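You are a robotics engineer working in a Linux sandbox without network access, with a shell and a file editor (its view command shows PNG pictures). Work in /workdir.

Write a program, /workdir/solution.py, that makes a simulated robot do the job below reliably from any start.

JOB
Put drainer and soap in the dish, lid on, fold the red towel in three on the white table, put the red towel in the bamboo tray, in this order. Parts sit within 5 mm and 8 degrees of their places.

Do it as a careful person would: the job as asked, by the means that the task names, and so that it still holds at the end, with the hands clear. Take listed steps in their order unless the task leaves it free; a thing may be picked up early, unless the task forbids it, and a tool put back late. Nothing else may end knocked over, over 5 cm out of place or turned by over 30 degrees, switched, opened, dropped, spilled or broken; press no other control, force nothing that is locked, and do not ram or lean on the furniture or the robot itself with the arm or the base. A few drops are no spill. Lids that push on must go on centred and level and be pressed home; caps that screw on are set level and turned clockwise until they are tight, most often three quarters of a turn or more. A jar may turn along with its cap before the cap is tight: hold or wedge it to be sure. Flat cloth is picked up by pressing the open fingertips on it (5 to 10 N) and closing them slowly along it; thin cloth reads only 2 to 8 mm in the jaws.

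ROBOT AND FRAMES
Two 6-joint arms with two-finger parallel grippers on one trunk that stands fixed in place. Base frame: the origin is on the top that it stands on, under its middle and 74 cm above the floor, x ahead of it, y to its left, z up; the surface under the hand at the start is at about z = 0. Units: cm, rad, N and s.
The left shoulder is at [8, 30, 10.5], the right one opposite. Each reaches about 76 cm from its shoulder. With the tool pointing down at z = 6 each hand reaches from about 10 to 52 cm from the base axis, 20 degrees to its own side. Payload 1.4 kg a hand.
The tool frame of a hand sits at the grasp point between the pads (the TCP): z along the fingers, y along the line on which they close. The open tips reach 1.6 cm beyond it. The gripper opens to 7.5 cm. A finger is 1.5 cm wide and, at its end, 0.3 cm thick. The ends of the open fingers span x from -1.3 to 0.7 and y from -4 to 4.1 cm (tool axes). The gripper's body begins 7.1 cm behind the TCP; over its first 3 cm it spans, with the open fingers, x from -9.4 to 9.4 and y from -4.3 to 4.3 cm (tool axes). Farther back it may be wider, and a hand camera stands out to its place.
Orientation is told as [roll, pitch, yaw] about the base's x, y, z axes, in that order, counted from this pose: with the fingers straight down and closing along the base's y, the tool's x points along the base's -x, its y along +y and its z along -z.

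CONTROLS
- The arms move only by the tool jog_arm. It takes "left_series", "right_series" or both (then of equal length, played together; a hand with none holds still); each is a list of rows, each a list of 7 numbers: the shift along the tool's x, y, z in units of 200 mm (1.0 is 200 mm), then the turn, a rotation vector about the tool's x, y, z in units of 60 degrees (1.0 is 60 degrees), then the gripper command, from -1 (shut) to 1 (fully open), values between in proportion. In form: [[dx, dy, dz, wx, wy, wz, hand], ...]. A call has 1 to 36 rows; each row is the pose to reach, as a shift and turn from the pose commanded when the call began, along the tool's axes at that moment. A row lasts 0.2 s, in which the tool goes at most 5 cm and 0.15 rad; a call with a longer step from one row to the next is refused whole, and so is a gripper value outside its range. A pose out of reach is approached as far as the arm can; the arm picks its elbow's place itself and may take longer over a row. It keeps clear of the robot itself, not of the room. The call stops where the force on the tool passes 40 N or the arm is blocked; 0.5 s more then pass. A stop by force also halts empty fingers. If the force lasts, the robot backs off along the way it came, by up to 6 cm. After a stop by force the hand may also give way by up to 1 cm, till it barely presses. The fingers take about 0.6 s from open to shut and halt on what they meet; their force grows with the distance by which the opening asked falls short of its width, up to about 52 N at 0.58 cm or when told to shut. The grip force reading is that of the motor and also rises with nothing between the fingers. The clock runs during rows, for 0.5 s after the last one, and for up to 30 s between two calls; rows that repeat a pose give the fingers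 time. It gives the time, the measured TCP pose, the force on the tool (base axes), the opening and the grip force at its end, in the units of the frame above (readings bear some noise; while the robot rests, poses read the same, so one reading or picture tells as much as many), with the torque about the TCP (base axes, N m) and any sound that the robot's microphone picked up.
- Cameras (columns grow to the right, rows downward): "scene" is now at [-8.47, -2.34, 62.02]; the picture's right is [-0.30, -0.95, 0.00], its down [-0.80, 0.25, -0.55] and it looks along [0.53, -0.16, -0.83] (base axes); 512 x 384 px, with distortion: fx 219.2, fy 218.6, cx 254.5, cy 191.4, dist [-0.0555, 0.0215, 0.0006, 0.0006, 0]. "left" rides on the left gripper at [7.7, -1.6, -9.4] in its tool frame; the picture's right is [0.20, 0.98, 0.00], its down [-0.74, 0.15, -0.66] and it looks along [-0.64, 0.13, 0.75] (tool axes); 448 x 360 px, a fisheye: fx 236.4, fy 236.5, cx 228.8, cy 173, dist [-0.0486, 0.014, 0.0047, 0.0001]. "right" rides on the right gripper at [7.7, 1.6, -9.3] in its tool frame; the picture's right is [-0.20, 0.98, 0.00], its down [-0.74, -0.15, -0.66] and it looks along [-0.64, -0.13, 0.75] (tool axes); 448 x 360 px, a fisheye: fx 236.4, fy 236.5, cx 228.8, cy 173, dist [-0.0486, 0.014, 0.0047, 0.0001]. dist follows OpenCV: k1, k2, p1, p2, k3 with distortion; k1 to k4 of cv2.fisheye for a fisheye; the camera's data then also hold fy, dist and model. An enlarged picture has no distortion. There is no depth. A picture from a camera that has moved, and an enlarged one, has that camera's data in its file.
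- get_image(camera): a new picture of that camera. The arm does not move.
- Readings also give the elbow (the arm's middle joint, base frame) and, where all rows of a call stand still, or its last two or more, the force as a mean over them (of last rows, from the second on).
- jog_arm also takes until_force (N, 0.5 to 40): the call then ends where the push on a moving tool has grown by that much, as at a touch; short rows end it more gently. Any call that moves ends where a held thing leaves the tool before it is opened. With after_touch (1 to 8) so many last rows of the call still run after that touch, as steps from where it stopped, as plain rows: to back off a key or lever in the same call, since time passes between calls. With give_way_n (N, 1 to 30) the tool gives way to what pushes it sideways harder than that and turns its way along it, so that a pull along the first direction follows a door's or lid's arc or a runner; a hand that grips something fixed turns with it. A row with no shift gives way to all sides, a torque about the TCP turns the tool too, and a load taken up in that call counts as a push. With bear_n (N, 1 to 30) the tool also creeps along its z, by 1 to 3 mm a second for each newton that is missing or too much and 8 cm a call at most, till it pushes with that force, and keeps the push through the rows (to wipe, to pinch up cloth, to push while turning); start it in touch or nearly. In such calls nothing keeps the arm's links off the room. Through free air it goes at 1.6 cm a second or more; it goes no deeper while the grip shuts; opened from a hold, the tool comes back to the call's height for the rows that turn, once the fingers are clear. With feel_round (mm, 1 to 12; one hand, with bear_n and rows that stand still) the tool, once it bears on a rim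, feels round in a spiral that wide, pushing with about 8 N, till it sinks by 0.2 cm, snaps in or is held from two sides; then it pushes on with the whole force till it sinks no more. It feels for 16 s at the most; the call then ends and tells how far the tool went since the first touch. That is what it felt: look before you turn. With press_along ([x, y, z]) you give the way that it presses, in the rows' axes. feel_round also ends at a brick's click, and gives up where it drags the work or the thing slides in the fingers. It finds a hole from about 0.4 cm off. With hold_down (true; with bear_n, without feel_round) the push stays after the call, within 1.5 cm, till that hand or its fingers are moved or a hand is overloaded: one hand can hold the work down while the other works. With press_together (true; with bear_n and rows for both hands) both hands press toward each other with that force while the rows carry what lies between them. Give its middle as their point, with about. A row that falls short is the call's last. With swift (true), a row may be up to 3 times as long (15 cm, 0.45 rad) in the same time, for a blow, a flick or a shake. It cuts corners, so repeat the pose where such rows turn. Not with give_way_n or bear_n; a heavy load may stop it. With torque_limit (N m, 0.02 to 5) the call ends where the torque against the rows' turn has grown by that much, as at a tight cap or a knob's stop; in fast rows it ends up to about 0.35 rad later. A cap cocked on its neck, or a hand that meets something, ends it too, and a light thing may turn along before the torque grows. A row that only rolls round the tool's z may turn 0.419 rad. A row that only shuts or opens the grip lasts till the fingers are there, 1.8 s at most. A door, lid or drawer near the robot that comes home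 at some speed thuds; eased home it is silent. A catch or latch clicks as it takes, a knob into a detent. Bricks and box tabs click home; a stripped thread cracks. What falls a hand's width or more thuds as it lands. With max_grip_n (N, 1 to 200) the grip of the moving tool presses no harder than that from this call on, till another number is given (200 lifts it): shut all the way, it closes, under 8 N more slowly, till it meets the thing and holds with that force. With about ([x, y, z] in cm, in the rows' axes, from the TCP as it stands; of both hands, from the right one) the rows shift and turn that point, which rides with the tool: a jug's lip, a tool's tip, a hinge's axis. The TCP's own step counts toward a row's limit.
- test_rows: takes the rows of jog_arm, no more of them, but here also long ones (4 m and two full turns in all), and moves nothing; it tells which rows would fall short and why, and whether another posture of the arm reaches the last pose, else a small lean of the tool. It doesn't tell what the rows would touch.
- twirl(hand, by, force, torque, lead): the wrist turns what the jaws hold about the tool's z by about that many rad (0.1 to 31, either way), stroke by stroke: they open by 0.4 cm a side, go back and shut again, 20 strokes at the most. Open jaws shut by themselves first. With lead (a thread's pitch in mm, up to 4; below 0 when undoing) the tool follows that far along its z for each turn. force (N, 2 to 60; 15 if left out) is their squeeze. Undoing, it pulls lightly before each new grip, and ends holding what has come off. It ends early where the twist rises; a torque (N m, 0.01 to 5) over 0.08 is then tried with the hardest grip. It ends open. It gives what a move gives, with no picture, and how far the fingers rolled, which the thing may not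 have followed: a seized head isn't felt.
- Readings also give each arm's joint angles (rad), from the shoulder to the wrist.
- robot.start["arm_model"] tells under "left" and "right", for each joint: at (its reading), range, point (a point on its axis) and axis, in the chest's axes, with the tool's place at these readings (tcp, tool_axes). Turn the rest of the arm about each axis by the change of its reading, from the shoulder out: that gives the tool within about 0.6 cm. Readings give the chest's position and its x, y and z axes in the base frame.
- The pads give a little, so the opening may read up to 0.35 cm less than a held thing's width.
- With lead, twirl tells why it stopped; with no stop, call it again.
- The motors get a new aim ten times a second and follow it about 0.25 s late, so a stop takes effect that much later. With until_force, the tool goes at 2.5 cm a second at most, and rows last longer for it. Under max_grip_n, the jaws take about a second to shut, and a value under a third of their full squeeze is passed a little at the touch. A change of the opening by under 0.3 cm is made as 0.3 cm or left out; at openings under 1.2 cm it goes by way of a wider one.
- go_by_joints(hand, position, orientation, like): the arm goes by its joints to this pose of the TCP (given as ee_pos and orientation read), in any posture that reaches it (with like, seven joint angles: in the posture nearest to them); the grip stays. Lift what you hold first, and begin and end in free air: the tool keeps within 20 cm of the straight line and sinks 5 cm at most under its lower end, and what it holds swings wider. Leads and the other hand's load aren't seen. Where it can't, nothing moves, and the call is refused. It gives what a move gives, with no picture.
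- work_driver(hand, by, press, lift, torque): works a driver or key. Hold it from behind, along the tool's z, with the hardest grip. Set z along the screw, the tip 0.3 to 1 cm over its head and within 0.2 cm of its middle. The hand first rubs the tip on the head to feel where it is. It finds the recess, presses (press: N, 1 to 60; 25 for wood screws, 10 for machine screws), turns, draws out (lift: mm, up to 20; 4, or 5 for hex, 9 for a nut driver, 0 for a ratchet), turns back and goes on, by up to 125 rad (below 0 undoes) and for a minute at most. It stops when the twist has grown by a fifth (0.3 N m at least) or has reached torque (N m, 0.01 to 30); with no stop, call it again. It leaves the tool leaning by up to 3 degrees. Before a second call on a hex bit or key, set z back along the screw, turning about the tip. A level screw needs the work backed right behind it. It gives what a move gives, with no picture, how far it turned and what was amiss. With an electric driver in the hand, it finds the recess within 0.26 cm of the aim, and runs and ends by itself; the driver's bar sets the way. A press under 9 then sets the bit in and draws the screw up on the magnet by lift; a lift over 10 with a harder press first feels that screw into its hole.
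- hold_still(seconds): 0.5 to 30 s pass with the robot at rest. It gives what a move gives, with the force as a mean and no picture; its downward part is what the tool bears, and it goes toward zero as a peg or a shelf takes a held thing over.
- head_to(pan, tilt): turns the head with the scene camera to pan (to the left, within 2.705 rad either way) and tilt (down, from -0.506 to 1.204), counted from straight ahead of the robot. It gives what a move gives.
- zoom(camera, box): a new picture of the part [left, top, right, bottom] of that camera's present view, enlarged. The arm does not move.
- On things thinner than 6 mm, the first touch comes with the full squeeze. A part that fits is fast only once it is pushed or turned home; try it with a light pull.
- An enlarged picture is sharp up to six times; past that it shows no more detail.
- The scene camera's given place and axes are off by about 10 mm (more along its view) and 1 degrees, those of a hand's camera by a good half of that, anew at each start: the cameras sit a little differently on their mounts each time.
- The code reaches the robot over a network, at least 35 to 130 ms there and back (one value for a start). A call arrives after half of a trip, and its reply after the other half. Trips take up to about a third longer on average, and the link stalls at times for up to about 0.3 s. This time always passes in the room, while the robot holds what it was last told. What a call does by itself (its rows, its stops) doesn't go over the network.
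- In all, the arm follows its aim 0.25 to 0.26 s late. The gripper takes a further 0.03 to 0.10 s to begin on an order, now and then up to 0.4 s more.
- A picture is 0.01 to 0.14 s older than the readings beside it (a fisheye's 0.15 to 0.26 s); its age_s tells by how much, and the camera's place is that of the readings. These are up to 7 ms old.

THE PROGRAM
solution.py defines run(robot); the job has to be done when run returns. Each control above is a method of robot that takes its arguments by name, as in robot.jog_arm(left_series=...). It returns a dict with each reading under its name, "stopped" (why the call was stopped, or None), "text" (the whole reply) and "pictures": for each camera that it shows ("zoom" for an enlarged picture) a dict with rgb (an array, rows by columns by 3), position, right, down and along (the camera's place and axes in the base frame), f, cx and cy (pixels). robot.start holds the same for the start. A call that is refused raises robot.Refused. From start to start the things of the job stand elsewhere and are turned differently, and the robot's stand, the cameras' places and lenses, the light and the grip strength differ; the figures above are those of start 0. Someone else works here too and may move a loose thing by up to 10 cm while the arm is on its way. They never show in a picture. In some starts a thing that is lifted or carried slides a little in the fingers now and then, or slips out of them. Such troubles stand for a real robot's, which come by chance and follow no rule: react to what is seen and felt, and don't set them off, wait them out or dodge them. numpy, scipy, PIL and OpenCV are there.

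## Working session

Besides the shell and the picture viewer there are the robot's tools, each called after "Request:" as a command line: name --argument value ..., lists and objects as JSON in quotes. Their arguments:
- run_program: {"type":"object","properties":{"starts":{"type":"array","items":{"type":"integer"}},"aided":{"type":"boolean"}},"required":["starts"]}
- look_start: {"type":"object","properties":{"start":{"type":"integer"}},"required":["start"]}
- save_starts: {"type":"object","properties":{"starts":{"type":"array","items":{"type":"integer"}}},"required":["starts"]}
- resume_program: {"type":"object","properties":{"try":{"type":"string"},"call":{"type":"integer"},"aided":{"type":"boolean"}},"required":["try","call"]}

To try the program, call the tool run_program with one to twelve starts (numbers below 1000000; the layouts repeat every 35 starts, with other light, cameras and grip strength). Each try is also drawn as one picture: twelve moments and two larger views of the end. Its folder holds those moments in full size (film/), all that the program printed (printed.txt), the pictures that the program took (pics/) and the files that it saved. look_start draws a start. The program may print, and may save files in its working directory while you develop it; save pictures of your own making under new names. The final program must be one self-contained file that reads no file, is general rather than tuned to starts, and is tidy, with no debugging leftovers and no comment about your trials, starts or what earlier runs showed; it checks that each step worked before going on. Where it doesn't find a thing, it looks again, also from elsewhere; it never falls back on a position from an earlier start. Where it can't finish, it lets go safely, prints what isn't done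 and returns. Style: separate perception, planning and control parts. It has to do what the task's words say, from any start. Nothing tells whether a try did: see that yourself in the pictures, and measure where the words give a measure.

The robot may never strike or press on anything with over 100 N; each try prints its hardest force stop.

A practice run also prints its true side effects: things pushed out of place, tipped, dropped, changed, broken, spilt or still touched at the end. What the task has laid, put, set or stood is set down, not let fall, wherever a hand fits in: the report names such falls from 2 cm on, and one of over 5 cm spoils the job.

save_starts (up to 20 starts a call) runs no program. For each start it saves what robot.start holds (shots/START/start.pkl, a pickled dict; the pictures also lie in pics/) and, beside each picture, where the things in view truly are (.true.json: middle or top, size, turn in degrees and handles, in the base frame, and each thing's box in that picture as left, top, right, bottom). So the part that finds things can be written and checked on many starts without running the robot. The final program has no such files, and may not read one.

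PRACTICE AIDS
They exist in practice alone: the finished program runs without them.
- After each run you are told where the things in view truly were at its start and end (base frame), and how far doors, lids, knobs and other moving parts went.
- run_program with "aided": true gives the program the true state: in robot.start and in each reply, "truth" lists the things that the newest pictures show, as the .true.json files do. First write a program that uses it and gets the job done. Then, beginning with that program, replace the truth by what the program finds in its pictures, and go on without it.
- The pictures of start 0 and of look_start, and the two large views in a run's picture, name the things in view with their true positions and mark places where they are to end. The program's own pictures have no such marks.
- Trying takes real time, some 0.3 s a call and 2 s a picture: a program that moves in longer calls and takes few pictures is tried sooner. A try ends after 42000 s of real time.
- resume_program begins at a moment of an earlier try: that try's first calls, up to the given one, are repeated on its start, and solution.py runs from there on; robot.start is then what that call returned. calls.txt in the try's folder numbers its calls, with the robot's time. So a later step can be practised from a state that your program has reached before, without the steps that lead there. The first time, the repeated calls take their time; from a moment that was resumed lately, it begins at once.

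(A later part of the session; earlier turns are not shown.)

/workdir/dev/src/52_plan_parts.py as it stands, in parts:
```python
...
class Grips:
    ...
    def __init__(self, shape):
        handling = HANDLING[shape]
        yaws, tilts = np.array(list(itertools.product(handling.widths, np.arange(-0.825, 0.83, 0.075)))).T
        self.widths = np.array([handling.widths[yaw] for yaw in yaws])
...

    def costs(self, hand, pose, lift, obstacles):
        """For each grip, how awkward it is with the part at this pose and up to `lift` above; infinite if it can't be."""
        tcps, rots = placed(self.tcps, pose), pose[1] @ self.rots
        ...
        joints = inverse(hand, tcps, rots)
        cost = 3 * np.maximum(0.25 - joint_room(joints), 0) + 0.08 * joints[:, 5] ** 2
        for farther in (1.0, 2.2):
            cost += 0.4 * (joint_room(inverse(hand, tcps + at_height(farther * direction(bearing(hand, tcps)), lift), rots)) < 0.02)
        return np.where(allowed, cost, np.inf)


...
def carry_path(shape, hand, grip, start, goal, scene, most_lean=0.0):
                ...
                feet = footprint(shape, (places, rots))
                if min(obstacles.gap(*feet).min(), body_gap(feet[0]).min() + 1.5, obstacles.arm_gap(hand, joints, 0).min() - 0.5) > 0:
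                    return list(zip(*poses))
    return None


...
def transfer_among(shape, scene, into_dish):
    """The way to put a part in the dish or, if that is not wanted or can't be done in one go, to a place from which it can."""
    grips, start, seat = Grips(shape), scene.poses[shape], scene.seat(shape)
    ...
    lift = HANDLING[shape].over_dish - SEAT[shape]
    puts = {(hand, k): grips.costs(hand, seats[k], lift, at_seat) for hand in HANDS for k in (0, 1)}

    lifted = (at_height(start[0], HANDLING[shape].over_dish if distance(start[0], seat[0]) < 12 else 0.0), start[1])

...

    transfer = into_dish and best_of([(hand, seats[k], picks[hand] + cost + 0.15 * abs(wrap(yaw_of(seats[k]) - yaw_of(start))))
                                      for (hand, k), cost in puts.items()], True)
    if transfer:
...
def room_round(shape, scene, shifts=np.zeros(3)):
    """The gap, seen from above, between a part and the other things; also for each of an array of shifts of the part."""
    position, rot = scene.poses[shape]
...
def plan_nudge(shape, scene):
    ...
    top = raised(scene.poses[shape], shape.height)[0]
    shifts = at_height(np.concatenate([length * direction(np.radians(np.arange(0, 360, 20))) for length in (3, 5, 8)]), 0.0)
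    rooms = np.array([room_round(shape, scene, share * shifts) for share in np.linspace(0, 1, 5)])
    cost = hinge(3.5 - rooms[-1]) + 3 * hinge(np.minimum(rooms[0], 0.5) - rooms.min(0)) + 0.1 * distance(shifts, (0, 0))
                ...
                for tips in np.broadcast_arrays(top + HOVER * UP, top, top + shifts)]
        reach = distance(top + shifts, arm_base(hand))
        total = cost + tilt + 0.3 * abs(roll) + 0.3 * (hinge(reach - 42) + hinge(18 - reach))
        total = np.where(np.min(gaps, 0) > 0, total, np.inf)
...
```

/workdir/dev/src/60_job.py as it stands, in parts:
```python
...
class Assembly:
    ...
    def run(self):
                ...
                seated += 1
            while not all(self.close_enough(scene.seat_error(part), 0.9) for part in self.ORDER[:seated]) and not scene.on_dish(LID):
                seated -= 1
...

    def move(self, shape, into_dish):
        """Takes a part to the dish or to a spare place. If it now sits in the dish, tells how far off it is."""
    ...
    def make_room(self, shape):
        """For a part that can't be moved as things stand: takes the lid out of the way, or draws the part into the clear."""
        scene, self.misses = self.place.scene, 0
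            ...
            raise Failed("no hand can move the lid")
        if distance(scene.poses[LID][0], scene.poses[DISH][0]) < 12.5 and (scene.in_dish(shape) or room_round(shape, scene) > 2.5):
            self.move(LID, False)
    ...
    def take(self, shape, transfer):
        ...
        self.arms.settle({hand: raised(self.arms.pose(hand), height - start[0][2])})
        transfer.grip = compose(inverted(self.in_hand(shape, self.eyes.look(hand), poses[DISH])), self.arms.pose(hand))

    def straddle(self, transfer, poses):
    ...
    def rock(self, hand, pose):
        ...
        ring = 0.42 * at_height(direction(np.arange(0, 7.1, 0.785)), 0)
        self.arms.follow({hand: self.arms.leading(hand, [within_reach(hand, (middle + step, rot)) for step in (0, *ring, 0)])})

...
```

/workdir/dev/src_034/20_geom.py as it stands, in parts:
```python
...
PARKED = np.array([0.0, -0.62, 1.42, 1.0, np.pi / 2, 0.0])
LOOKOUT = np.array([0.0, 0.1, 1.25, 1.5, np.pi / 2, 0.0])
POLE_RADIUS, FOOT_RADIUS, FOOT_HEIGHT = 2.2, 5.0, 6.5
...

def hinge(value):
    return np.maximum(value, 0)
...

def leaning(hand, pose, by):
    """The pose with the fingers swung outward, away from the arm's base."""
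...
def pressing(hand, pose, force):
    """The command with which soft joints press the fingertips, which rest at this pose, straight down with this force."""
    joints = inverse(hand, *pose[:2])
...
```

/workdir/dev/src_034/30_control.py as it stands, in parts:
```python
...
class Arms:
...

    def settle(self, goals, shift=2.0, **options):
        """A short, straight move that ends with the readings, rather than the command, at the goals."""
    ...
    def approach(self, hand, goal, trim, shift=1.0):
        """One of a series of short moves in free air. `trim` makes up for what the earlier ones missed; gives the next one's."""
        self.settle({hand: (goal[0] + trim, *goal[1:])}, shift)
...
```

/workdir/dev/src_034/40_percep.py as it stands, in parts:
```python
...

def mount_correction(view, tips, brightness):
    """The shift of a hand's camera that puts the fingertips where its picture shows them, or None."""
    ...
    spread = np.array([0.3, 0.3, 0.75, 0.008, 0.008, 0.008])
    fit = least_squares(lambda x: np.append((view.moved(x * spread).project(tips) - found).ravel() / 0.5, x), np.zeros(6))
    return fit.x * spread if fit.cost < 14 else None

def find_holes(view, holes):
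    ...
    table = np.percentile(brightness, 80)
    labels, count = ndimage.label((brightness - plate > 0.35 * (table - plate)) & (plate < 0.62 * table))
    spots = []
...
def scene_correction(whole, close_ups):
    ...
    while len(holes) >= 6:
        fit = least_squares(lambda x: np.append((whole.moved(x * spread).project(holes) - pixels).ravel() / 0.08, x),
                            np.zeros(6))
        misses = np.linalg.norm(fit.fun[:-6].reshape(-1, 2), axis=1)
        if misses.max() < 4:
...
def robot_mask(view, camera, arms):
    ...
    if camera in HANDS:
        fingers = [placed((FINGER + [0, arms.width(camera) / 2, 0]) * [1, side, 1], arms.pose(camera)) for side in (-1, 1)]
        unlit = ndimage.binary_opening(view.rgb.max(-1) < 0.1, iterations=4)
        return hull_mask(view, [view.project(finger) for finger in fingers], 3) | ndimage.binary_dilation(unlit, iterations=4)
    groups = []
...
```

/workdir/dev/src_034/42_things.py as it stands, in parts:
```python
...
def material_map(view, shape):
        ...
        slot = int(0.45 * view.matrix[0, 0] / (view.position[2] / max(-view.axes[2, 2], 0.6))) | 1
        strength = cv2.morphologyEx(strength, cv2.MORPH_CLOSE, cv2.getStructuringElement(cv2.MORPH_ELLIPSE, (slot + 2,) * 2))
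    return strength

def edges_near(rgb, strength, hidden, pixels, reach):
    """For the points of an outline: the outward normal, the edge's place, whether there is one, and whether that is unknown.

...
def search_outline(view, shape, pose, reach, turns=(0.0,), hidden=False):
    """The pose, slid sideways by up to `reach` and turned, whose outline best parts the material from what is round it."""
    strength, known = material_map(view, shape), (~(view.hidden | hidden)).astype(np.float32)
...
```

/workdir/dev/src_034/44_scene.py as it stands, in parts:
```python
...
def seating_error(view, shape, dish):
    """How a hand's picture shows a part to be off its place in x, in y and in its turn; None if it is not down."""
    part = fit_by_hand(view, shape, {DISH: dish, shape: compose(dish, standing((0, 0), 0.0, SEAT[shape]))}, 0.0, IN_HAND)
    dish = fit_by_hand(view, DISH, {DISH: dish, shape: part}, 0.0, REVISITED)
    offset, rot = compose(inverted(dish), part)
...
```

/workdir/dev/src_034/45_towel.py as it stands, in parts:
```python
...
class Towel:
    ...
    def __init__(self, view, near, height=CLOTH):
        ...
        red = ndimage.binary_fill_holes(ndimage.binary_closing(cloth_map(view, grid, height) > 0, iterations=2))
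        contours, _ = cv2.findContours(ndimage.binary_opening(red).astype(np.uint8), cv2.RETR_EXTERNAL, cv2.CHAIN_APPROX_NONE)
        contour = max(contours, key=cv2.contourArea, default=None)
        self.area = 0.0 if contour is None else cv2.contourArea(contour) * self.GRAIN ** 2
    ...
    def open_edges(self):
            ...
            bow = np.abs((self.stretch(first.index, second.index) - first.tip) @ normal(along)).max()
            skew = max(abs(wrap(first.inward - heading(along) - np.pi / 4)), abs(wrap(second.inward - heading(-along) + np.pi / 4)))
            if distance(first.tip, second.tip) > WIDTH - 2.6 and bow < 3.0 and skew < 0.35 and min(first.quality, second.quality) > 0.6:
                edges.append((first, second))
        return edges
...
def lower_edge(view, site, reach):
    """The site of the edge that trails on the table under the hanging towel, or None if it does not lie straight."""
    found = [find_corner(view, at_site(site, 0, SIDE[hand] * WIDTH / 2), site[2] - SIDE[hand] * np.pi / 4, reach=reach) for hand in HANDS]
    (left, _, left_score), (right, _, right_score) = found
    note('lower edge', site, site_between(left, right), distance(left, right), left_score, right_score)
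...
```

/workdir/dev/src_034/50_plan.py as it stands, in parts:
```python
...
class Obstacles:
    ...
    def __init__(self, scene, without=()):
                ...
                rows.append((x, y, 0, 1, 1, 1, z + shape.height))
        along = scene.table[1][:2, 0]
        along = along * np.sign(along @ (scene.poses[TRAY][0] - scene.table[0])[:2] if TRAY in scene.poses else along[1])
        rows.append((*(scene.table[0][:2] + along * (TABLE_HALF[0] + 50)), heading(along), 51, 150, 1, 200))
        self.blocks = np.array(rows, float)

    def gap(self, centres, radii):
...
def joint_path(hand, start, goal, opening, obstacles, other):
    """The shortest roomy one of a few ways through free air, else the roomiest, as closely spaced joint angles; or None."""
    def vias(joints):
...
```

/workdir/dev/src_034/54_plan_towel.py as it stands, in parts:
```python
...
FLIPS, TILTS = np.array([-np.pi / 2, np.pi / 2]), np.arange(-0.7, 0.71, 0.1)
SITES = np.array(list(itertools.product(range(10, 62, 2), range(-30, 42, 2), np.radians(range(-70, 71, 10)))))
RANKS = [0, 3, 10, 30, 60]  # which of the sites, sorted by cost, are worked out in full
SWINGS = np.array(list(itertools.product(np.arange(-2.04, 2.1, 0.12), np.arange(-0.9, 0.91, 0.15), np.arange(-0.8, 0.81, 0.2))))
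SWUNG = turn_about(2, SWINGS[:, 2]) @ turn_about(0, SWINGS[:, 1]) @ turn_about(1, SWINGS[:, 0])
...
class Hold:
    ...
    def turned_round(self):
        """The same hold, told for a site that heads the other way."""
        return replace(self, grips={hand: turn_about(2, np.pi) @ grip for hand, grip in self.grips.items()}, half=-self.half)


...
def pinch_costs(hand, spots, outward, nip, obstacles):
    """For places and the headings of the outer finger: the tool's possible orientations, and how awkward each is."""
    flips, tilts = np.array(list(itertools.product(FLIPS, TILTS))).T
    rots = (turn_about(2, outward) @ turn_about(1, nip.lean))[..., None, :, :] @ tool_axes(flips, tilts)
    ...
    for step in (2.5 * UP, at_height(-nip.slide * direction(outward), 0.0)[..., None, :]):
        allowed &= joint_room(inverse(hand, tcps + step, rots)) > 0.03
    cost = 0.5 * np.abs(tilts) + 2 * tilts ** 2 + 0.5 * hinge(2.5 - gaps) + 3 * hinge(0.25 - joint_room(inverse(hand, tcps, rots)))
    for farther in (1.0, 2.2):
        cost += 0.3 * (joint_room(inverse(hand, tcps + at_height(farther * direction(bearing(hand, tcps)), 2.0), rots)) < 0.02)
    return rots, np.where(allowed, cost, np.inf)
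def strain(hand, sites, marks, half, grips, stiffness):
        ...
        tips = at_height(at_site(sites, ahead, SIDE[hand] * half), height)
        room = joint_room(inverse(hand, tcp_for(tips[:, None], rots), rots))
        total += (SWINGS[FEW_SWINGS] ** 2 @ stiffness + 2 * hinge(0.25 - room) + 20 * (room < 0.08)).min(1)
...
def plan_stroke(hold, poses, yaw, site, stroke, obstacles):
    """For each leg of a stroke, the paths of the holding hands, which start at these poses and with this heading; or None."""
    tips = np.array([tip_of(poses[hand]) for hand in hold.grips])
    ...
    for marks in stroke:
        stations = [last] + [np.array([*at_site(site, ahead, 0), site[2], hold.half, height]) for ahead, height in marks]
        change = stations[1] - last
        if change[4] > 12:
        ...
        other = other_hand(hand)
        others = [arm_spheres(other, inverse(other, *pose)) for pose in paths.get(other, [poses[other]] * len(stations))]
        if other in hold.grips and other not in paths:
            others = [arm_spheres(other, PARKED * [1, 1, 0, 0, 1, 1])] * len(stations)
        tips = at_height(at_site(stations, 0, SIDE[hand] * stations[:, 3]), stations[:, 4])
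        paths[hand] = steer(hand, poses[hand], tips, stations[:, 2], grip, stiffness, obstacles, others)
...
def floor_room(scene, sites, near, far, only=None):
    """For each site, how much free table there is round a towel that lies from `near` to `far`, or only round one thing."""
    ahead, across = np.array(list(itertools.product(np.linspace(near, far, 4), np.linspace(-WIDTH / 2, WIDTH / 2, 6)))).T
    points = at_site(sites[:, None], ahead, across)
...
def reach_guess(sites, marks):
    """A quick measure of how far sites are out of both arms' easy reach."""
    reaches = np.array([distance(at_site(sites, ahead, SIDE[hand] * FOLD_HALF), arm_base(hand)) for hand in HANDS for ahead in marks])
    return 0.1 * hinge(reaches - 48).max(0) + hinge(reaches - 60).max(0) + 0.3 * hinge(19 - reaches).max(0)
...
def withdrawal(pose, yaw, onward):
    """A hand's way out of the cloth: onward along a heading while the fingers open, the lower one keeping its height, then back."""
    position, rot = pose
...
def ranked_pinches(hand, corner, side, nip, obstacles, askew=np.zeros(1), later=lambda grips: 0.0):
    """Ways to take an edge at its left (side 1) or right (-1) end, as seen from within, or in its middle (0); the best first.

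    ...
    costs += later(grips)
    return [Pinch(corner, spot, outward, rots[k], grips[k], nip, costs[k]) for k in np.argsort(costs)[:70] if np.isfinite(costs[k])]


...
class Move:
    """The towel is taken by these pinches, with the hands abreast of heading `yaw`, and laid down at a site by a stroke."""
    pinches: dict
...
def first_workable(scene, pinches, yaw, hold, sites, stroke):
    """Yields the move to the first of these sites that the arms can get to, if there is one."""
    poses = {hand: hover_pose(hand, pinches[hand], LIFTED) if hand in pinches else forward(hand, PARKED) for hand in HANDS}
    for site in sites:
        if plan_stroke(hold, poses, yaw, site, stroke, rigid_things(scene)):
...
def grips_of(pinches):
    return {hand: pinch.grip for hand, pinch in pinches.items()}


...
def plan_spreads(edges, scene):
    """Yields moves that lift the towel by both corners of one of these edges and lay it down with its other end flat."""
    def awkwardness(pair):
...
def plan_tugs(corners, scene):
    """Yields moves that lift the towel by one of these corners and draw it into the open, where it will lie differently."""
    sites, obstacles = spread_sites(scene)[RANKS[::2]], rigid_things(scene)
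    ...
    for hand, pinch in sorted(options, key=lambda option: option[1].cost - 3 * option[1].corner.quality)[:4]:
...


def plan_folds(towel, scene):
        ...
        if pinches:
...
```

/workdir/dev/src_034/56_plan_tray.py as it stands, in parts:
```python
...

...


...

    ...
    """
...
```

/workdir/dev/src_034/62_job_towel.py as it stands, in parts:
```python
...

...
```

```bash
cd /workdir/dev && cat > tidy1.py <<'EOF'
from sub import sub
sub('src/20_geom.py',
 ('"""The command with which soft joints press the fingertips, which rest at this pose, straight down with this force."""',
  '"""The command with which the soft joints press the fingertips, at rest at this pose, down with this force."""'),
 ("def hinge(value):",'''def every(*choices):
    """All combinations of one value from each of these, a row for each."""
    return np.array(list(itertools.product(*choices)))


def hinge(value):'''),
 ("def leaning(hand, pose, by):",'''def pose_room(hand, position, rot):
    return joint_room(inverse(hand, position, rot))


def falls_short(hand, pose, farther, higher):
    """Whether the pose would be out of reach if it were so much farther out and higher."""
    return pose_room(hand, pose[0] + at_height(farther * direction(bearing(hand, pose[0])), higher), pose[1]) < 0.02


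def leaning(hand, pose, by):'''))
sub('src/30_control.py',
 ('"""One of a series of short moves in free air. `trim` makes up for what the earlier ones missed; gives the next one\'s."""',
  '"""One of a series of short moves in free air. `trim` makes up for earlier misses; gives the next trim."""'),
 ("    def settle(self, goals",'''    def track(self, paths, **options):
        """Like `follow`, with the readings, rather than the command, on the paths."""
        return self.follow({hand: self.leading(hand, path) for hand, path in paths.items()}, **options)

    def settle(self, goals'''))
sub('src/40_percep.py',
 ("    fit = least_squares(lambda x: np.append((view.moved(x * spread).project(tips) - found).ravel() / 0.5, x), np.zeros(6))\n",
  "    fit = fit_camera(view, tips, found, spread, 0.5)\n"),
 ("""        fit = least_squares(lambda x: np.append((whole.moved(x * spread).project(holes) - pixels).ravel() / 0.08, x),
                            np.zeros(6))
""","        fit = fit_camera(whole, holes, pixels, spread, 0.08)\n"),
 ("def mount_correction(",'''def fit_camera(view, points, pixels, spread, noise):
    """Moves the camera, in units of `spread`, until it shows the points at these pixels."""
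    def misses(x):
        return np.append((view.moved(x * spread).project(points) - pixels).ravel() / noise, x)

    return least_squares(misses, np.zeros(6))


def mount_correction('''),
 ("    labels, count = ndimage.label((brightness","    labels, _ = ndimage.label((brightness"),
 ("""        fingers = [placed((FINGER + [0, arms.width(camera) / 2, 0]) * [1, side, 1], arms.pose(camera)) for side in (-1, 1)]
""","""        finger = FINGER + [0, arms.width(camera) / 2, 0]
        fingers = [view.project(placed(finger * [1, side, 1], arms.pose(camera))) for side in (-1, 1)]
"""),
 ("hull_mask(view, [view.project(finger) for finger in fingers], 3)","hull_mask(view, fingers, 3)"))
sub('src/42_things.py',
 ("""        strength = cv2.morphologyEx(strength, cv2.MORPH_CLOSE, cv2.getStructuringElement(cv2.MORPH_ELLIPSE, (slot + 2,) * 2))
""","""        disc = cv2.getStructuringElement(cv2.MORPH_ELLIPSE, (slot + 2, slot + 2))
        strength = cv2.morphologyEx(strength, cv2.MORPH_CLOSE, disc)
"""),
 ("For the points of an outline: the outward normal, the edge's place, whether there is one, and whether that is unknown.",
  "For each point of an outline: its outward normal, the edge's place, whether there is one, whether it is hidden."),
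 ("The pose, slid sideways by up to `reach` and turned, whose outline best parts the material from what is round it.",
  "The pose, slid by up to `reach` and turned, whose outline best parts the material from what is round it."))
sub('src/44_scene.py',
 ("""    part = fit_by_hand(view, shape, {DISH: dish, shape: compose(dish, standing((0, 0), 0.0, SEAT[shape]))}, 0.0, IN_HAND)
""","""    seat = compose(dish, standing((0, 0), 0.0, SEAT[shape]))
    part = fit_by_hand(view, shape, {DISH: dish, shape: seat}, 0.0, IN_HAND)
"""))
sub('src/45_towel.py',
 ("""        contours, _ = cv2.findContours(ndimage.binary_opening(red).astype(np.uint8), cv2.RETR_EXTERNAL, cv2.CHAIN_APPROX_NONE)
""","""        smooth = ndimage.binary_opening(red).astype(np.uint8)
        contours, _ = cv2.findContours(smooth, cv2.RETR_EXTERNAL, cv2.CHAIN_APPROX_NONE)
"""),
 ("""            skew = max(abs(wrap(first.inward - heading(along) - np.pi / 4)), abs(wrap(second.inward - heading(-along) + np.pi / 4)))
            if distance(first.tip, second.tip) > WIDTH - 2.6 and bow < 3.0 and skew < 0.35 and min(first.quality, second.quality) > 0.6:
""","""            skews = wrap(np.array([first.inward, second.inward]) - heading(along) - np.radians([45, 135]))
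            square = np.abs(skews).max() < 0.35 and min(first.quality, second.quality) > 0.6
            if square and bow < 3.0 and distance(first.tip, second.tip) > WIDTH - 2.6:
"""),
 ("""    found = [find_corner(view, at_site(site, 0, SIDE[hand] * WIDTH / 2), site[2] - SIDE[hand] * np.pi / 4, reach=reach) for hand in HANDS]
""","""    found = [find_corner(view, at_site(site, 0, side * WIDTH / 2), site[2] - side * np.pi / 4, reach=reach)
             for side in SIDE.values()]
"""))
sub('src/50_plan.py',
 ("""        along = scene.table[1][:2, 0]
        along = along * np.sign(along @ (scene.poses[TRAY][0] - scene.table[0])[:2] if TRAY in scene.poses else along[1])
        rows.append((*(scene.table[0][:2] + along * (TABLE_HALF[0] + 50)), heading(along), 51, 150, 1, 200))
        self.blocks = np.array(rows, float)
""",'''        self.blocks = np.array([*rows, self.wall(scene)], float)

    @staticmethod
    def wall(scene):
        """The block of the wall at the tray's end of the table."""
        middle, along = scene.table[0][:2], scene.table[1][:2, 0]
        along = along * np.sign(along @ (scene.poses[TRAY][0][:2] - middle) if TRAY in scene.poses else along[1])
        return (*(middle + along * (TABLE_HALF[0] + 50)), heading(along), 51, 150, 1, 200)
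'''),
 ("The shortest roomy one of a few ways through free air, else the roomiest, as closely spaced joint angles; or None.",
  "The shortest roomy one of a few ways through free air, else the roomiest, as a row of joint angles; or None."))
sub('src/52_plan_parts.py',
 ("np.array(list(itertools.product(handling.widths, np.arange(-0.825, 0.83, 0.075)))).T","every(handling.widths, np.arange(-0.825, 0.83, 0.075)).T"),
 ("For each grip, how awkward it is with the part at this pose and up to `lift` above; infinite if it can't be.","How awkward each grip is with the part at this pose and up to `lift` above; infinite if it can't be."),
 ("cost = 3 * np.maximum(0.25 - joint_room(joints), 0)","cost = 3 * hinge(0.25 - joint_room(joints))"),
 ("0.4 * (joint_room(inverse(hand, tcps + at_height(farther * direction(bearing(hand, tcps)), lift), rots)) < 0.02)","0.4 * falls_short(hand, (tcps, rots), farther, lift)"),
 ("""                if min(obstacles.gap(*feet).min(), body_gap(feet[0]).min() + 1.5, obstacles.arm_gap(hand, joints, 0).min() - 0.5) > 0:
""","""                gaps = obstacles.gap(*feet), body_gap(feet[0]) + 1.5, obstacles.arm_gap(hand, joints, 0) - 0.5
                if min(gap.min() for gap in gaps) > 0:
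"""),
 ("The way to put a part in the dish or, if that is not wanted or can't be done in one go, to a place from which it can.",
  "The way to put a part in the dish or, if that is not wanted or can't be done in one go, on a spare place."),
 ("""    transfer = into_dish and best_of([(hand, seats[k], picks[hand] + cost + 0.15 * abs(wrap(yaw_of(seats[k]) - yaw_of(start))))
""","""    turns = [abs(wrap(yaw_of(goal) - yaw_of(start))) for goal in seats]
    transfer = into_dish and best_of([(hand, seats[k], picks[hand] + cost + 0.15 * turns[k])
"""),
 ("for hand in HANDS for k in (0, 1)}\n\n","for hand in HANDS for k in (0, 1)}\n"),
 ("The gap, seen from above, between a part and the other things; also for each of an array of shifts of the part.",
  "The gap, seen from above, between a part and the other things; also for each of an array of its shifts."),
 ("""    shifts = at_height(np.concatenate([length * direction(np.radians(np.arange(0, 360, 20))) for length in (3, 5, 8)]), 0.0)
""","""    lengths, angles = every((3, 5, 8), np.radians(range(0, 360, 20))).T
    shifts = at_height(lengths[:, None] * direction(angles), 0.0)
"""))
sub('src/54_plan_towel.py',
 ("np.array(list(itertools.product(range(10, 62, 2), range(-30, 42, 2), np.radians(range(-70, 71, 10)))))","every(range(10, 62, 2), range(-30, 42, 2), np.radians(range(-70, 71, 10)))"),
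 ("np.array(list(itertools.product(np.arange(-2.04, 2.1, 0.12), np.arange(-0.9, 0.91, 0.15), np.arange(-0.8, 0.81, 0.2))))","every(np.arange(-2.04, 2.1, 0.12), np.arange(-0.9, 0.91, 0.15), np.arange(-0.8, 0.81, 0.2))"),
 ("np.array(list(itertools.product(FLIPS, TILTS))).T","every(FLIPS, TILTS).T"),
 ("np.array(list(itertools.product(np.linspace(near, far, 4), np.linspace(-WIDTH / 2, WIDTH / 2, 6)))).T","every(np.linspace(near, far, 4), np.linspace(-WIDTH / 2, WIDTH / 2, 6)).T"),
 ("""        return replace(self, grips={hand: turn_about(2, np.pi) @ grip for hand, grip in self.grips.items()}, half=-self.half)
""","""        grips = {hand: turn_about(2, np.pi) @ grip for hand, grip in self.grips.items()}
        return replace(self, grips=grips, half=-self.half)
"""),
 ("joint_room(inverse(hand, tcps + step, rots))","pose_room(hand, tcps + step, rots)"),
 (" + 0.5 * hinge(2.5 - gaps) + 3 * hinge(0.25 - joint_room(inverse(hand, tcps, rots)))"," + 0.5 * hinge(2.5 - gaps)\n    cost += 3 * hinge(0.25 - pose_room(hand, tcps, rots))"),
 ("0.3 * (joint_room(inverse(hand, tcps + at_height(farther * direction(bearing(hand, tcps)), 2.0), rots)) < 0.02)","0.3 * falls_short(hand, (tcps, rots), farther, 2.0)"),
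 ("joint_room(inverse(hand, tcp_for(tips[:, None], rots), rots))","pose_room(hand, tcp_for(tips[:, None], rots), rots)"),
 ("For each leg of a stroke, the paths of the holding hands, which start at these poses and with this heading; or None.",
  "For each leg of a stroke, the paths of the hands, which start at these poses and with this heading; or None."),
 ("""        stations = [last] + [np.array([*at_site(site, ahead, 0), site[2], hold.half, height]) for ahead, height in marks]
""","""        stations = [last] + [np.array([*at_site(site, ahead, 0), site[2], hold.half, z]) for ahead, z in marks]
"""),
 ("""        others = [arm_spheres(other, inverse(other, *pose)) for pose in paths.get(other, [poses[other]] * len(stations))]
        if other in hold.grips and other not in paths:
            others = [arm_spheres(other, PARKED * [1, 1, 0, 0, 1, 1])] * len(stations)
""","""        if other in paths:
            others = [arm_spheres(other, inverse(other, *pose)) for pose in paths[other]]
        else:
            joints = OUT_OF_THE_WAY if other in hold.grips else inverse(other, *poses[other])
            others = [arm_spheres(other, joints)] * len(stations)
"""),
 ("For each site, how much free table there is round a towel that lies from `near` to `far`, or only round one thing.",
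  "For each site, the free table round a towel that lies from `near` to `far`; or only its gap to one thing."),
 ("""arm_base(hand)) for hand in HANDS for ahead in marks])""","""arm_base(hand))
                        for hand in HANDS for ahead in marks])"""),
 ("A hand's way out of the cloth: onward along a heading while the fingers open, the lower one keeping its height, then back.",
  "A hand's way out of the cloth: onward while the fingers open, the lower one keeping its height, then back."),
 ("Ways to take an edge at its left (side 1) or right (-1) end, as seen from within, or in its middle (0); the best first.",
  "Ways to take an edge at its left (side 1) or right (-1) end, seen from within, or between (0); the best first."),
 ("nip, costs[k]) for k in np.argsort(costs)[:70]","nip, costs[k])\n            for k in np.argsort(costs)[:70]"),
 ("The towel is taken by these pinches, with the hands abreast of heading `yaw`, and laid down at a site by a stroke.",
  "The hands, abreast of heading `yaw`, take the towel by these pinches and lay it down at a site by a stroke."),
 ("else forward(hand, PARKED) for hand in HANDS}","else forward(hand, PARKED)\n             for hand in HANDS}"),
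 ("Yields moves that lift the towel by both corners of one of these edges and lay it down with its other end flat.",
  "Yields moves that lift the towel by both ends of one of these edges and lay it down with its other end flat."),
 ("Yields moves that lift the towel by one of these corners and draw it into the open, where it will lie differently.",
  "Yields moves that lift the towel by one of these corners and draw it out, so that it comes to lie anew."),
 ("""        yield from first_workable(scene, {hand: pinch}, sites[0, 2], Hold({hand: pinch.grip}, 0.0, LOOSE, LOOSE), sites, TUG)
""","""        hold = Hold({hand: pinch.grip}, 0.0, LOOSE, LOOSE)
        yield from first_workable(scene, {hand: pinch}, sites[0, 2], hold, sites, TUG)
"""),
 ("""        corners = {hand: replace(corner, inward=edge[2] - SIDE[hand] * 0.75 * np.pi) for hand, corner in zip(HANDS, (left, right))}
        pinches = abs(edge[2]) < 1.5 and best_pair(*(ranked_pinches(hand, corners[hand], SIDE[hand], AT_EDGE, rigid_things(scene)) for hand in HANDS))
""","""        corners = replace(left, inward=edge[2] - 0.75 * np.pi), replace(right, inward=edge[2] + 0.75 * np.pi)
        options = [ranked_pinches(hand, corner, SIDE[hand], AT_EDGE, rigid_things(scene))
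                   for hand, corner in zip(HANDS, corners)]
        pinches = abs(edge[2]) < 1.5 and best_pair(*options)
"""))
sub('src/20_geom.py',("LOOKOUT = ","OUT_OF_THE_WAY = np.array([0.0, -0.62, 0.0, 0.0, np.pi / 2, 0.0])\nLOOKOUT = "))
sub('src/56_plan_tray.py',
 ("""where it stands. So the tray is slid to
# a berth,""","""where it stands. So the tray is slid
# to a berth,"""),
 ("""RIM = np.array([(x, side * (TRAY.half[1] - RIM_WIDTH / 2), 0.0) for side in (-1, 1) for x in np.linspace(-14, 14, 9)] +
               [(side * (TRAY.half[0] - RIM_WIDTH / 2), y, np.pi / 2) for side in (-1, 1) for y in np.linspace(-8, 8, 5)])
""","""RIM_HALF = TRAY.half - RIM_WIDTH / 2
RIM = np.array([(x, side * RIM_HALF[1], 0.0) for side in (-1, 1) for x in np.linspace(-14, 14, 9)] +
               [(side * RIM_HALF[0], y, np.pi / 2) for side in (-1, 1) for y in np.linspace(-8, 8, 5)])
"""),
 ("For each berth, the gap between the tray and the robot or other rigid things; it may jut out over the table's edge.",
  "For each berth, the tray's gap to the robot and other rigid things; it may jut out over the table's edge."),
 ("np.array(list(itertools.product(range(-54, 55, 3), range(-54, 55, 3), np.radians(range(-84, 85, 12)))))","every(range(-54, 55, 3), range(-54, 55, 3), np.radians(range(-84, 85, 12)))"),
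 ("np.array(list(itertools.product(range(-20, 21, 2), range(-20, 21, 2), np.radians(range(-24, 25, 12)))))","every(range(-20, 21, 2), range(-20, 21, 2), np.radians(range(-24, 25, 12)))"),
 ("arm_base(hand)) for hand in HANDS], 0)","arm_base(hand))\n                    for hand in HANDS], 0)"),
 ("""    cost += 0.08 * hinge(reach - 62) + 0.3 * hinge(3.5 - room) + 0.2 * hinge(-tray_room(scene, sites - way_to(scene, sites) / 2))
""","""    room_halfway = tray_room(scene, sites - way_to(scene, sites) / 2)
    cost += 0.08 * hinge(reach - 62) + 0.3 * hinge(3.5 - room) + 0.2 * hinge(-room_halfway)
"""),
 ("""    cost = cost + 0.2 * hinge(2.5 - gap) + 1.5 * hinge(1 - gap) + 0.3 * hinge(-stack_gap(stacks, sites - way_to(scene, sites) / 2))
""","""    gap_halfway = stack_gap(stacks, sites - way_to(scene, sites) / 2)
    cost = cost + 0.2 * hinge(2.5 - gap) + 1.5 * hinge(1 - gap) + 0.3 * hinge(-gap_halfway)
"""),
 ("""        path = now + shares * change + np.sin(np.pi * shares) * np.append(bulge * direction(heading(change) + np.pi / 2), lag)
""","""        detour = np.append(bulge * direction(heading(change) + np.pi / 2), lag)
        path = now + shares * change + np.sin(np.pi * shares) * detour
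"""),
 ("""        cost[obstacles.clearance(hand, (placed(tcps, raised(poses[0], HOVER)), poses[0][1] @ rots), OPEN, 0.02) < 1] = np.inf
""","""        cost[obstacles.clearance(hand, compose(raised(poses[0], HOVER), (tcps, rots)), OPEN, 0.02) < 1] = np.inf
"""),
 ("""            tools = placed(tcps, pose), pose[1] @ rots
            farther = tools[0] + at_height(1.5 * direction(bearing(hand, tools[0])), 1.0), tools[1]
            tight = 4 * hinge(0.3 - joint_room(inverse(hand, *tools))) + 1.5 * (joint_room(inverse(hand, *farther)) < 0.02)
""","""            tools = compose(pose, (tcps, rots))
            tight = 4 * hinge(0.3 - pose_room(hand, *tools)) + 1.5 * falls_short(hand, tools, 1.5, 1.0)
"""),
 ("""            best = (cost + worst).argmin()
            if count > 4 and np.isfinite((cost + worst)[best]):
                rest = len(poses) - count
                options.append(((cost + worst)[best] + 2 * (rest > 0) + 0.3 * rest, hand, (tcps[best], rots[best]), poses[:count]))
""","""            best, rest = (cost + worst).argmin(), len(poses) - count
            total = cost[best] + worst[best] + 2 * (rest > 0) + 0.3 * rest
            if count > 4 and np.isfinite(total):
                options.append((total, hand, (tcps[best], rots[best]), poses[:count]))
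"""),
 ("""    site = spread_sites(replace(scene, poses={shape: pose for shape, pose in scene.poses.items() if shape is not TRAY}))[0]
""","""    others = {shape: pose for shape, pose in scene.poses.items() if shape is not TRAY}
    site = spread_sites(replace(scene, poses=others))[0]
"""),
 (" + hinge(8 - gap) + 2 * hinge(min(room[now], 4) - room)"," + hinge(8 - gap)\n    cost += 2 * hinge(min(room[now], 4) - room)"),
 ("""    sites, costs = stow_costs(scene, stack[None, :3], 0.0)
""","""    sites, costs = stow_costs(scene, stack[None, :3], 0.0)
    spots = {hand: Corner(at_site(stack, stack[3] / 2, SIDE[hand] * CARRY_HALF), stack[2] + np.pi) for hand in HANDS}
"""),
 ("""ranked_pinches(hand, Corner(at_site(stack, stack[3] / 2, SIDE[hand] * CARRY_HALF), stack[2] + np.pi),
                                             0, AT_STACK,""","ranked_pinches(hand, spots[hand], 0, AT_STACK,"),
 ("""        for move in first_workable(then, pinches, stack[2], Hold(grips_of(pinches), CARRY_HALF, HANGING, REACHING), [site], LAY_IN):
""","""        hold = Hold(grips_of(pinches), CARRY_HALF, HANGING, REACHING)
        for move in first_workable(then, pinches, stack[2], hold, [site], LAY_IN):
"""))
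sub('src/60_job.py',
 ("while not all(self.close_enough(scene.seat_error(part), 0.9) for part in self.ORDER[:seated]) and not scene.on_dish(LID):",
  "while not all(map(self.still_seated, self.ORDER[:seated])) and not scene.on_dish(LID):"),
 ("    def move(self, shape, into_dish):","""    def still_seated(self, shape):
        return self.close_enough(self.place.scene.seat_error(shape), 0.9)

    def move(self, shape, into_dish):"""),
 ("For a part that can't be moved as things stand: takes the lid out of the way, or draws the part into the clear.",
  "For a part that can't be moved as things stand: takes the lid away, or draws the part into the clear."),
 ("""        if distance(scene.poses[LID][0], scene.poses[DISH][0]) < 12.5 and (""","""        lid_is_near = distance(scene.poses[LID][0], scene.poses[DISH][0]) < 12.5
        if lid_is_near and ("""),
 ("self.arms.follow({hand: self.arms.leading(hand, [within_reach(hand, (middle + step, rot)) for step in (0, *ring, 0)])})",
  "self.arms.track({hand: [within_reach(hand, (middle + step, rot)) for step in (0, *ring, 0)]})"))
sub('src/62_job_towel.py',
 ("Takes the tray along these poses, the held side just off the table; the arm's readings are off by `offset`.",
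  "Takes the tray along these poses, the held side just off the table; the readings are off by `offset`."),
 ("self.arms.follow({hand: self.arms.leading(hand, [within_reach(hand, pose) for pose in path])}, shift","self.arms.track({hand: [within_reach(hand, pose) for pose in path]}, shift"),
 ("Ways to go on, the best first. A towel that has been laid out before is least tangled where it hung lowest.",
  "Ways to go on, the best first. A towel that has been lifted before is least tangled where it hung lowest."),
 ("at_site(site, *(np.array([[-1, -1, 1, 1], [-1, 1, -1, 1]]) * [[reach + 5], [reach + 14]]))","at_site(site, *every((-reach - 5, reach + 5), (-reach - 14, reach + 14)).T)"),
 ("""        move, slide = plan_stow(np.array([*middle, self.folded + wrap(along + np.pi / 2 - self.folded, np.pi), width - 0.5]), self.scene)
""","""        across = self.folded + wrap(along + np.pi / 2 - self.folded, np.pi)
        move, slide = plan_stow(np.array([*middle, across, width - 0.5]), self.scene)
"""),
 ("""            self.arms.settle({hand: (*hover_pose(hand, pinch, 3.0 + pinch.nip.rise / 2), pinch.nip.opening) for hand, pinch in pinches.items()})
""","""            self.arms.settle({hand: (*hover_pose(hand, pinch, 3.0 + pinch.nip.rise / 2), pinch.nip.opening)
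                              for hand, pinch in pinches.items()})
"""),
 ("""            self.arms.follow({hand: [hover_pose(hand, pinch, height) for height in (1.0, LIFTED)] for hand, pinch in pinches.items()}, shift=2.5)
""","""            self.arms.follow({hand: [hover_pose(hand, pinch, height) for height in (1.0, LIFTED)]
                              for hand, pinch in pinches.items()}, shift=2.5)
"""),
 ("for hand, pinch in pinches.items() if self.arms.width(hand) < (","for hand, pinch in pinches.items()\n                       if self.arms.width(hand) < ("),
 ("""            paths[hand] = [above, above, touching, pressing(hand, touching, 4.0 if pinch.nip.slide else pinch.nip.press)]
""","""            force = 4.0 if pinch.nip.slide else pinch.nip.press
            paths[hand] = [above, above, touching, pressing(hand, touching, force)]
"""),
 ("self.arms.pose(hand)) for hand, pinch in pinches.items() if pinch.nip.slide}","self.arms.pose(hand))\n                 for hand, pinch in pinches.items() if pinch.nip.slide}"),
 ("self.arms.follow({hand: self.arms.leading(hand, path) for hand, path in leg.items()}, shift=4.0","self.arms.track(leg, shift=4.0"),
 ("Opens the fingers while moving on by this share of the opening, so that none drags the cloth back, and lifts them.",
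  "Opens the fingers while moving on by this share of the opening, so that none drags the cloth; lifts them."),
 ("""        self.arms.follow({hand: [(*within_reach(hand, pose), opening) for pose in withdrawal(self.arms.aim[hand], self.yaw, ahead * opening)]
                          for hand in hands})
""","""        ways = {hand: withdrawal(self.arms.aim[hand], self.yaw, ahead * opening) for hand in hands}
        self.arms.follow({hand: [(*within_reach(hand, pose), opening) for pose in way] for hand, way in ways.items()})
"""))
EOF
python3 tidy1.py; python3 final.py; grep -nE '.{121,}' ../solution.py
cat > cmp.py <<'EOF'
"""cmp.py SRC RUN: plays a logged run open loop through the code in SRC and stores the calls it makes"""
import sys,os; os.environ['SRC']=sys.argv[1]
exec(open('/workdir/dev/lib.py').read())
def keep_towel(*a): pass
keep_hands=keep_scene=keep_towel
class End(Exception): pass
class Replay:
    class Refused(Exception): pass
    def __init__(s,d): s.start,s.log=runlog(d); s.k=0; s.calls=[]
    def __getattr__(s,name):
        def g(**kw):
            s.calls.append((name,kw))
            for skip in range(3):
                if s.k+skip<len(s.log) and s.log[s.k+skip][1]==name and s.log[s.k+skip][2].get('camera')==kw.get('camera'):
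                    s.k+=skip+1; return s.log[s.k-1][3]
                if s.k+skip>=len(s.log) or s.log[s.k+skip][1]!='zoom': break
            if name=='zoom' and s.log[s.k-1][1]=='zoom': return s.log[s.k-1][3]
            raise End()
        return g
for d in sys.argv[2:]:
    R=Replay(d)
    try: run(R)
    except End: pass
    print(d,R.k,len(R.log)); pickle.dump(R.calls,open(f'/tmp/calls_{sys.argv[1]}_{d}.pkl','wb'))
EOF
export OMP_NUM_THREADS=1; R="034_start525 034_start527 034_start532 034_start534 034_start528"; (python3 cmp.py src_034 $R & python3 cmp.py src $R; wait)
python3 - <<'E'
import pickle,glob,numpy as np
for f in glob.glob('/tmp/calls_src_034_034*'):
    a=pickle.load(open(f,'rb')); b=pickle.load(open(f.replace('src_034_','src_'),'rb')); m=0
    for (n,k),(n2,k2) in zip(a,b):
        for key in k:
            if isinstance(k[key],list): m=max(m,np.abs(np.array(k[key])-k2[key]).max())
    print(f,len(a),len(b),m)
E
```

```text
2638 lines; 1 over 120
2149:            if error is not None and self.close_enough((error + scene.seat_error(shape)) / 2, HANDLING[shape].tolerance):
The job is done.
034_start525 206 206
The job is done.
034_start527 206 206
The job is done.
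034_start532 217 217
The job is done.
034_start534 226 226
The job is done.
034_start528 290 290
The job is done.
034_start525 206 206
The job is done.
034_start527 206 206
The job is done.
034_start532 217 217
The job is done.
034_start534 226 226
The job is done.
034_start528 290 290
/tmp/calls_src_034_034_start534.pkl 226 226 0
/tmp/calls_src_034_034_start532.pkl 217 217 0
/tmp/calls_src_034_034_start525.pkl 208 208 0
/tmp/calls_src_034_034_start528.pkl 290 290 0
/tmp/calls_src_034_034_start527.pkl 206 206 0
```

```bash
cd /workdir && ls dev dev/src && wc -l dev/src/*.py && cat dev/mk.sh && cat dev/final.py && awk 'length>120' solution.py
```

```text
dev:
cmp.py
exp
fake.py
final.py
hand_020_0.pkl
hand_020_1.pkl
hand_020_2.pkl
heaps.pkl
k0.py
lag.pkl
lag2.pkl
last.sh
lib.py
maps.py
mk.sh
replay.py
rims.pkl
row.py
sheet.py
sheet0.png
sheet1.png
sheet2.png
sheet3.png
spy.py
src
src_022
src_023
src_028
src_030
src_031
src_033
src_034
sub.py
sum.sh
t.png
t1.py
t10.py
t11.py
t12.py
t13.py
t14.py
t15.py
t16.py
t17.py
t18.py
t19.py
t2.png
t2.py
t20.py
t21.py
t22.py
t23.py
t24.py
t25.py
t26.py
t27.py
t28.py
t29.py
t3.py
t30.py
t31.py
t32.py
t33.py
t34.py
t35.py
t36.py
t37.py
t38.py
t39.py
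t4.py
t40.py
t41.py
t42.py
t43.py
t44.py
t45.py
t46.py
t47.py
t48.py
t49.py
t5.py
t50.py
t51.py
t52.py
t6.py
t7.py
t8.py
t9.py
tidy1.py
tile.py
var.sh

dev/src:
10_head.py
20_geom.py
30_control.py
40_percep.py
42_things.py
44_scene.py
45_towel.py
50_plan.py
52_plan_parts.py
54_plan_towel.py
56_plan_tray.py
60_job.py
62_job_towel.py
70_run.py
    26 dev/src/10_head.py
   270 dev/src/20_geom.py
   146 dev/src/30_control.py
   287 dev/src/40_percep.py
   188 dev/src/42_things.py
   148 dev/src/44_scene.py
   165 dev/src/45_towel.py
    97 dev/src/50_plan.py
   212 dev/src/52_plan_parts.py
   349 dev/src/54_plan_towel.py
   161 dev/src/56_plan_tray.py
   308 dev/src/60_job.py
   261 dev/src/62_job_towel.py
    58 dev/src/70_run.py
  2676 total
#!/bin/bash
cd /workdir; cat dev/src/*.py dev/spy.py $(for x in "$@"; do echo dev/exp/$x.py; done) > solution.py && python3 -m py_compile solution.py
import glob,re,subprocess
text=''.join(open(f).read() for f in sorted(glob.glob('/workdir/dev/src/*.py')))
lines=[l for l in text.split('\n') if not re.match(r'\s*(note|keep_fit|keep_towel|keep_hands|keep_scene)\(',l)]
for k,l in enumerate(lines):
    if l.strip()=='except Failed as reason:' and 'reason' not in lines[k+1]: lines[k]=l.replace(' as reason','')
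text=re.sub(r'\n{4,}','\n\n\n','\n'.join(lines))
open('/workdir/solution.py','w').write(text); subprocess.run('python3 -m py_compile /workdir/solution.py',shell=True)
print(len(text.split('\n')),'lines;',sum(len(l)>120 for l in text.split('\n')),'over 120')
            if error is not None and self.close_enough((error + scene.seat_error(shape)) / 2, HANDLING[shape].tolerance):
```

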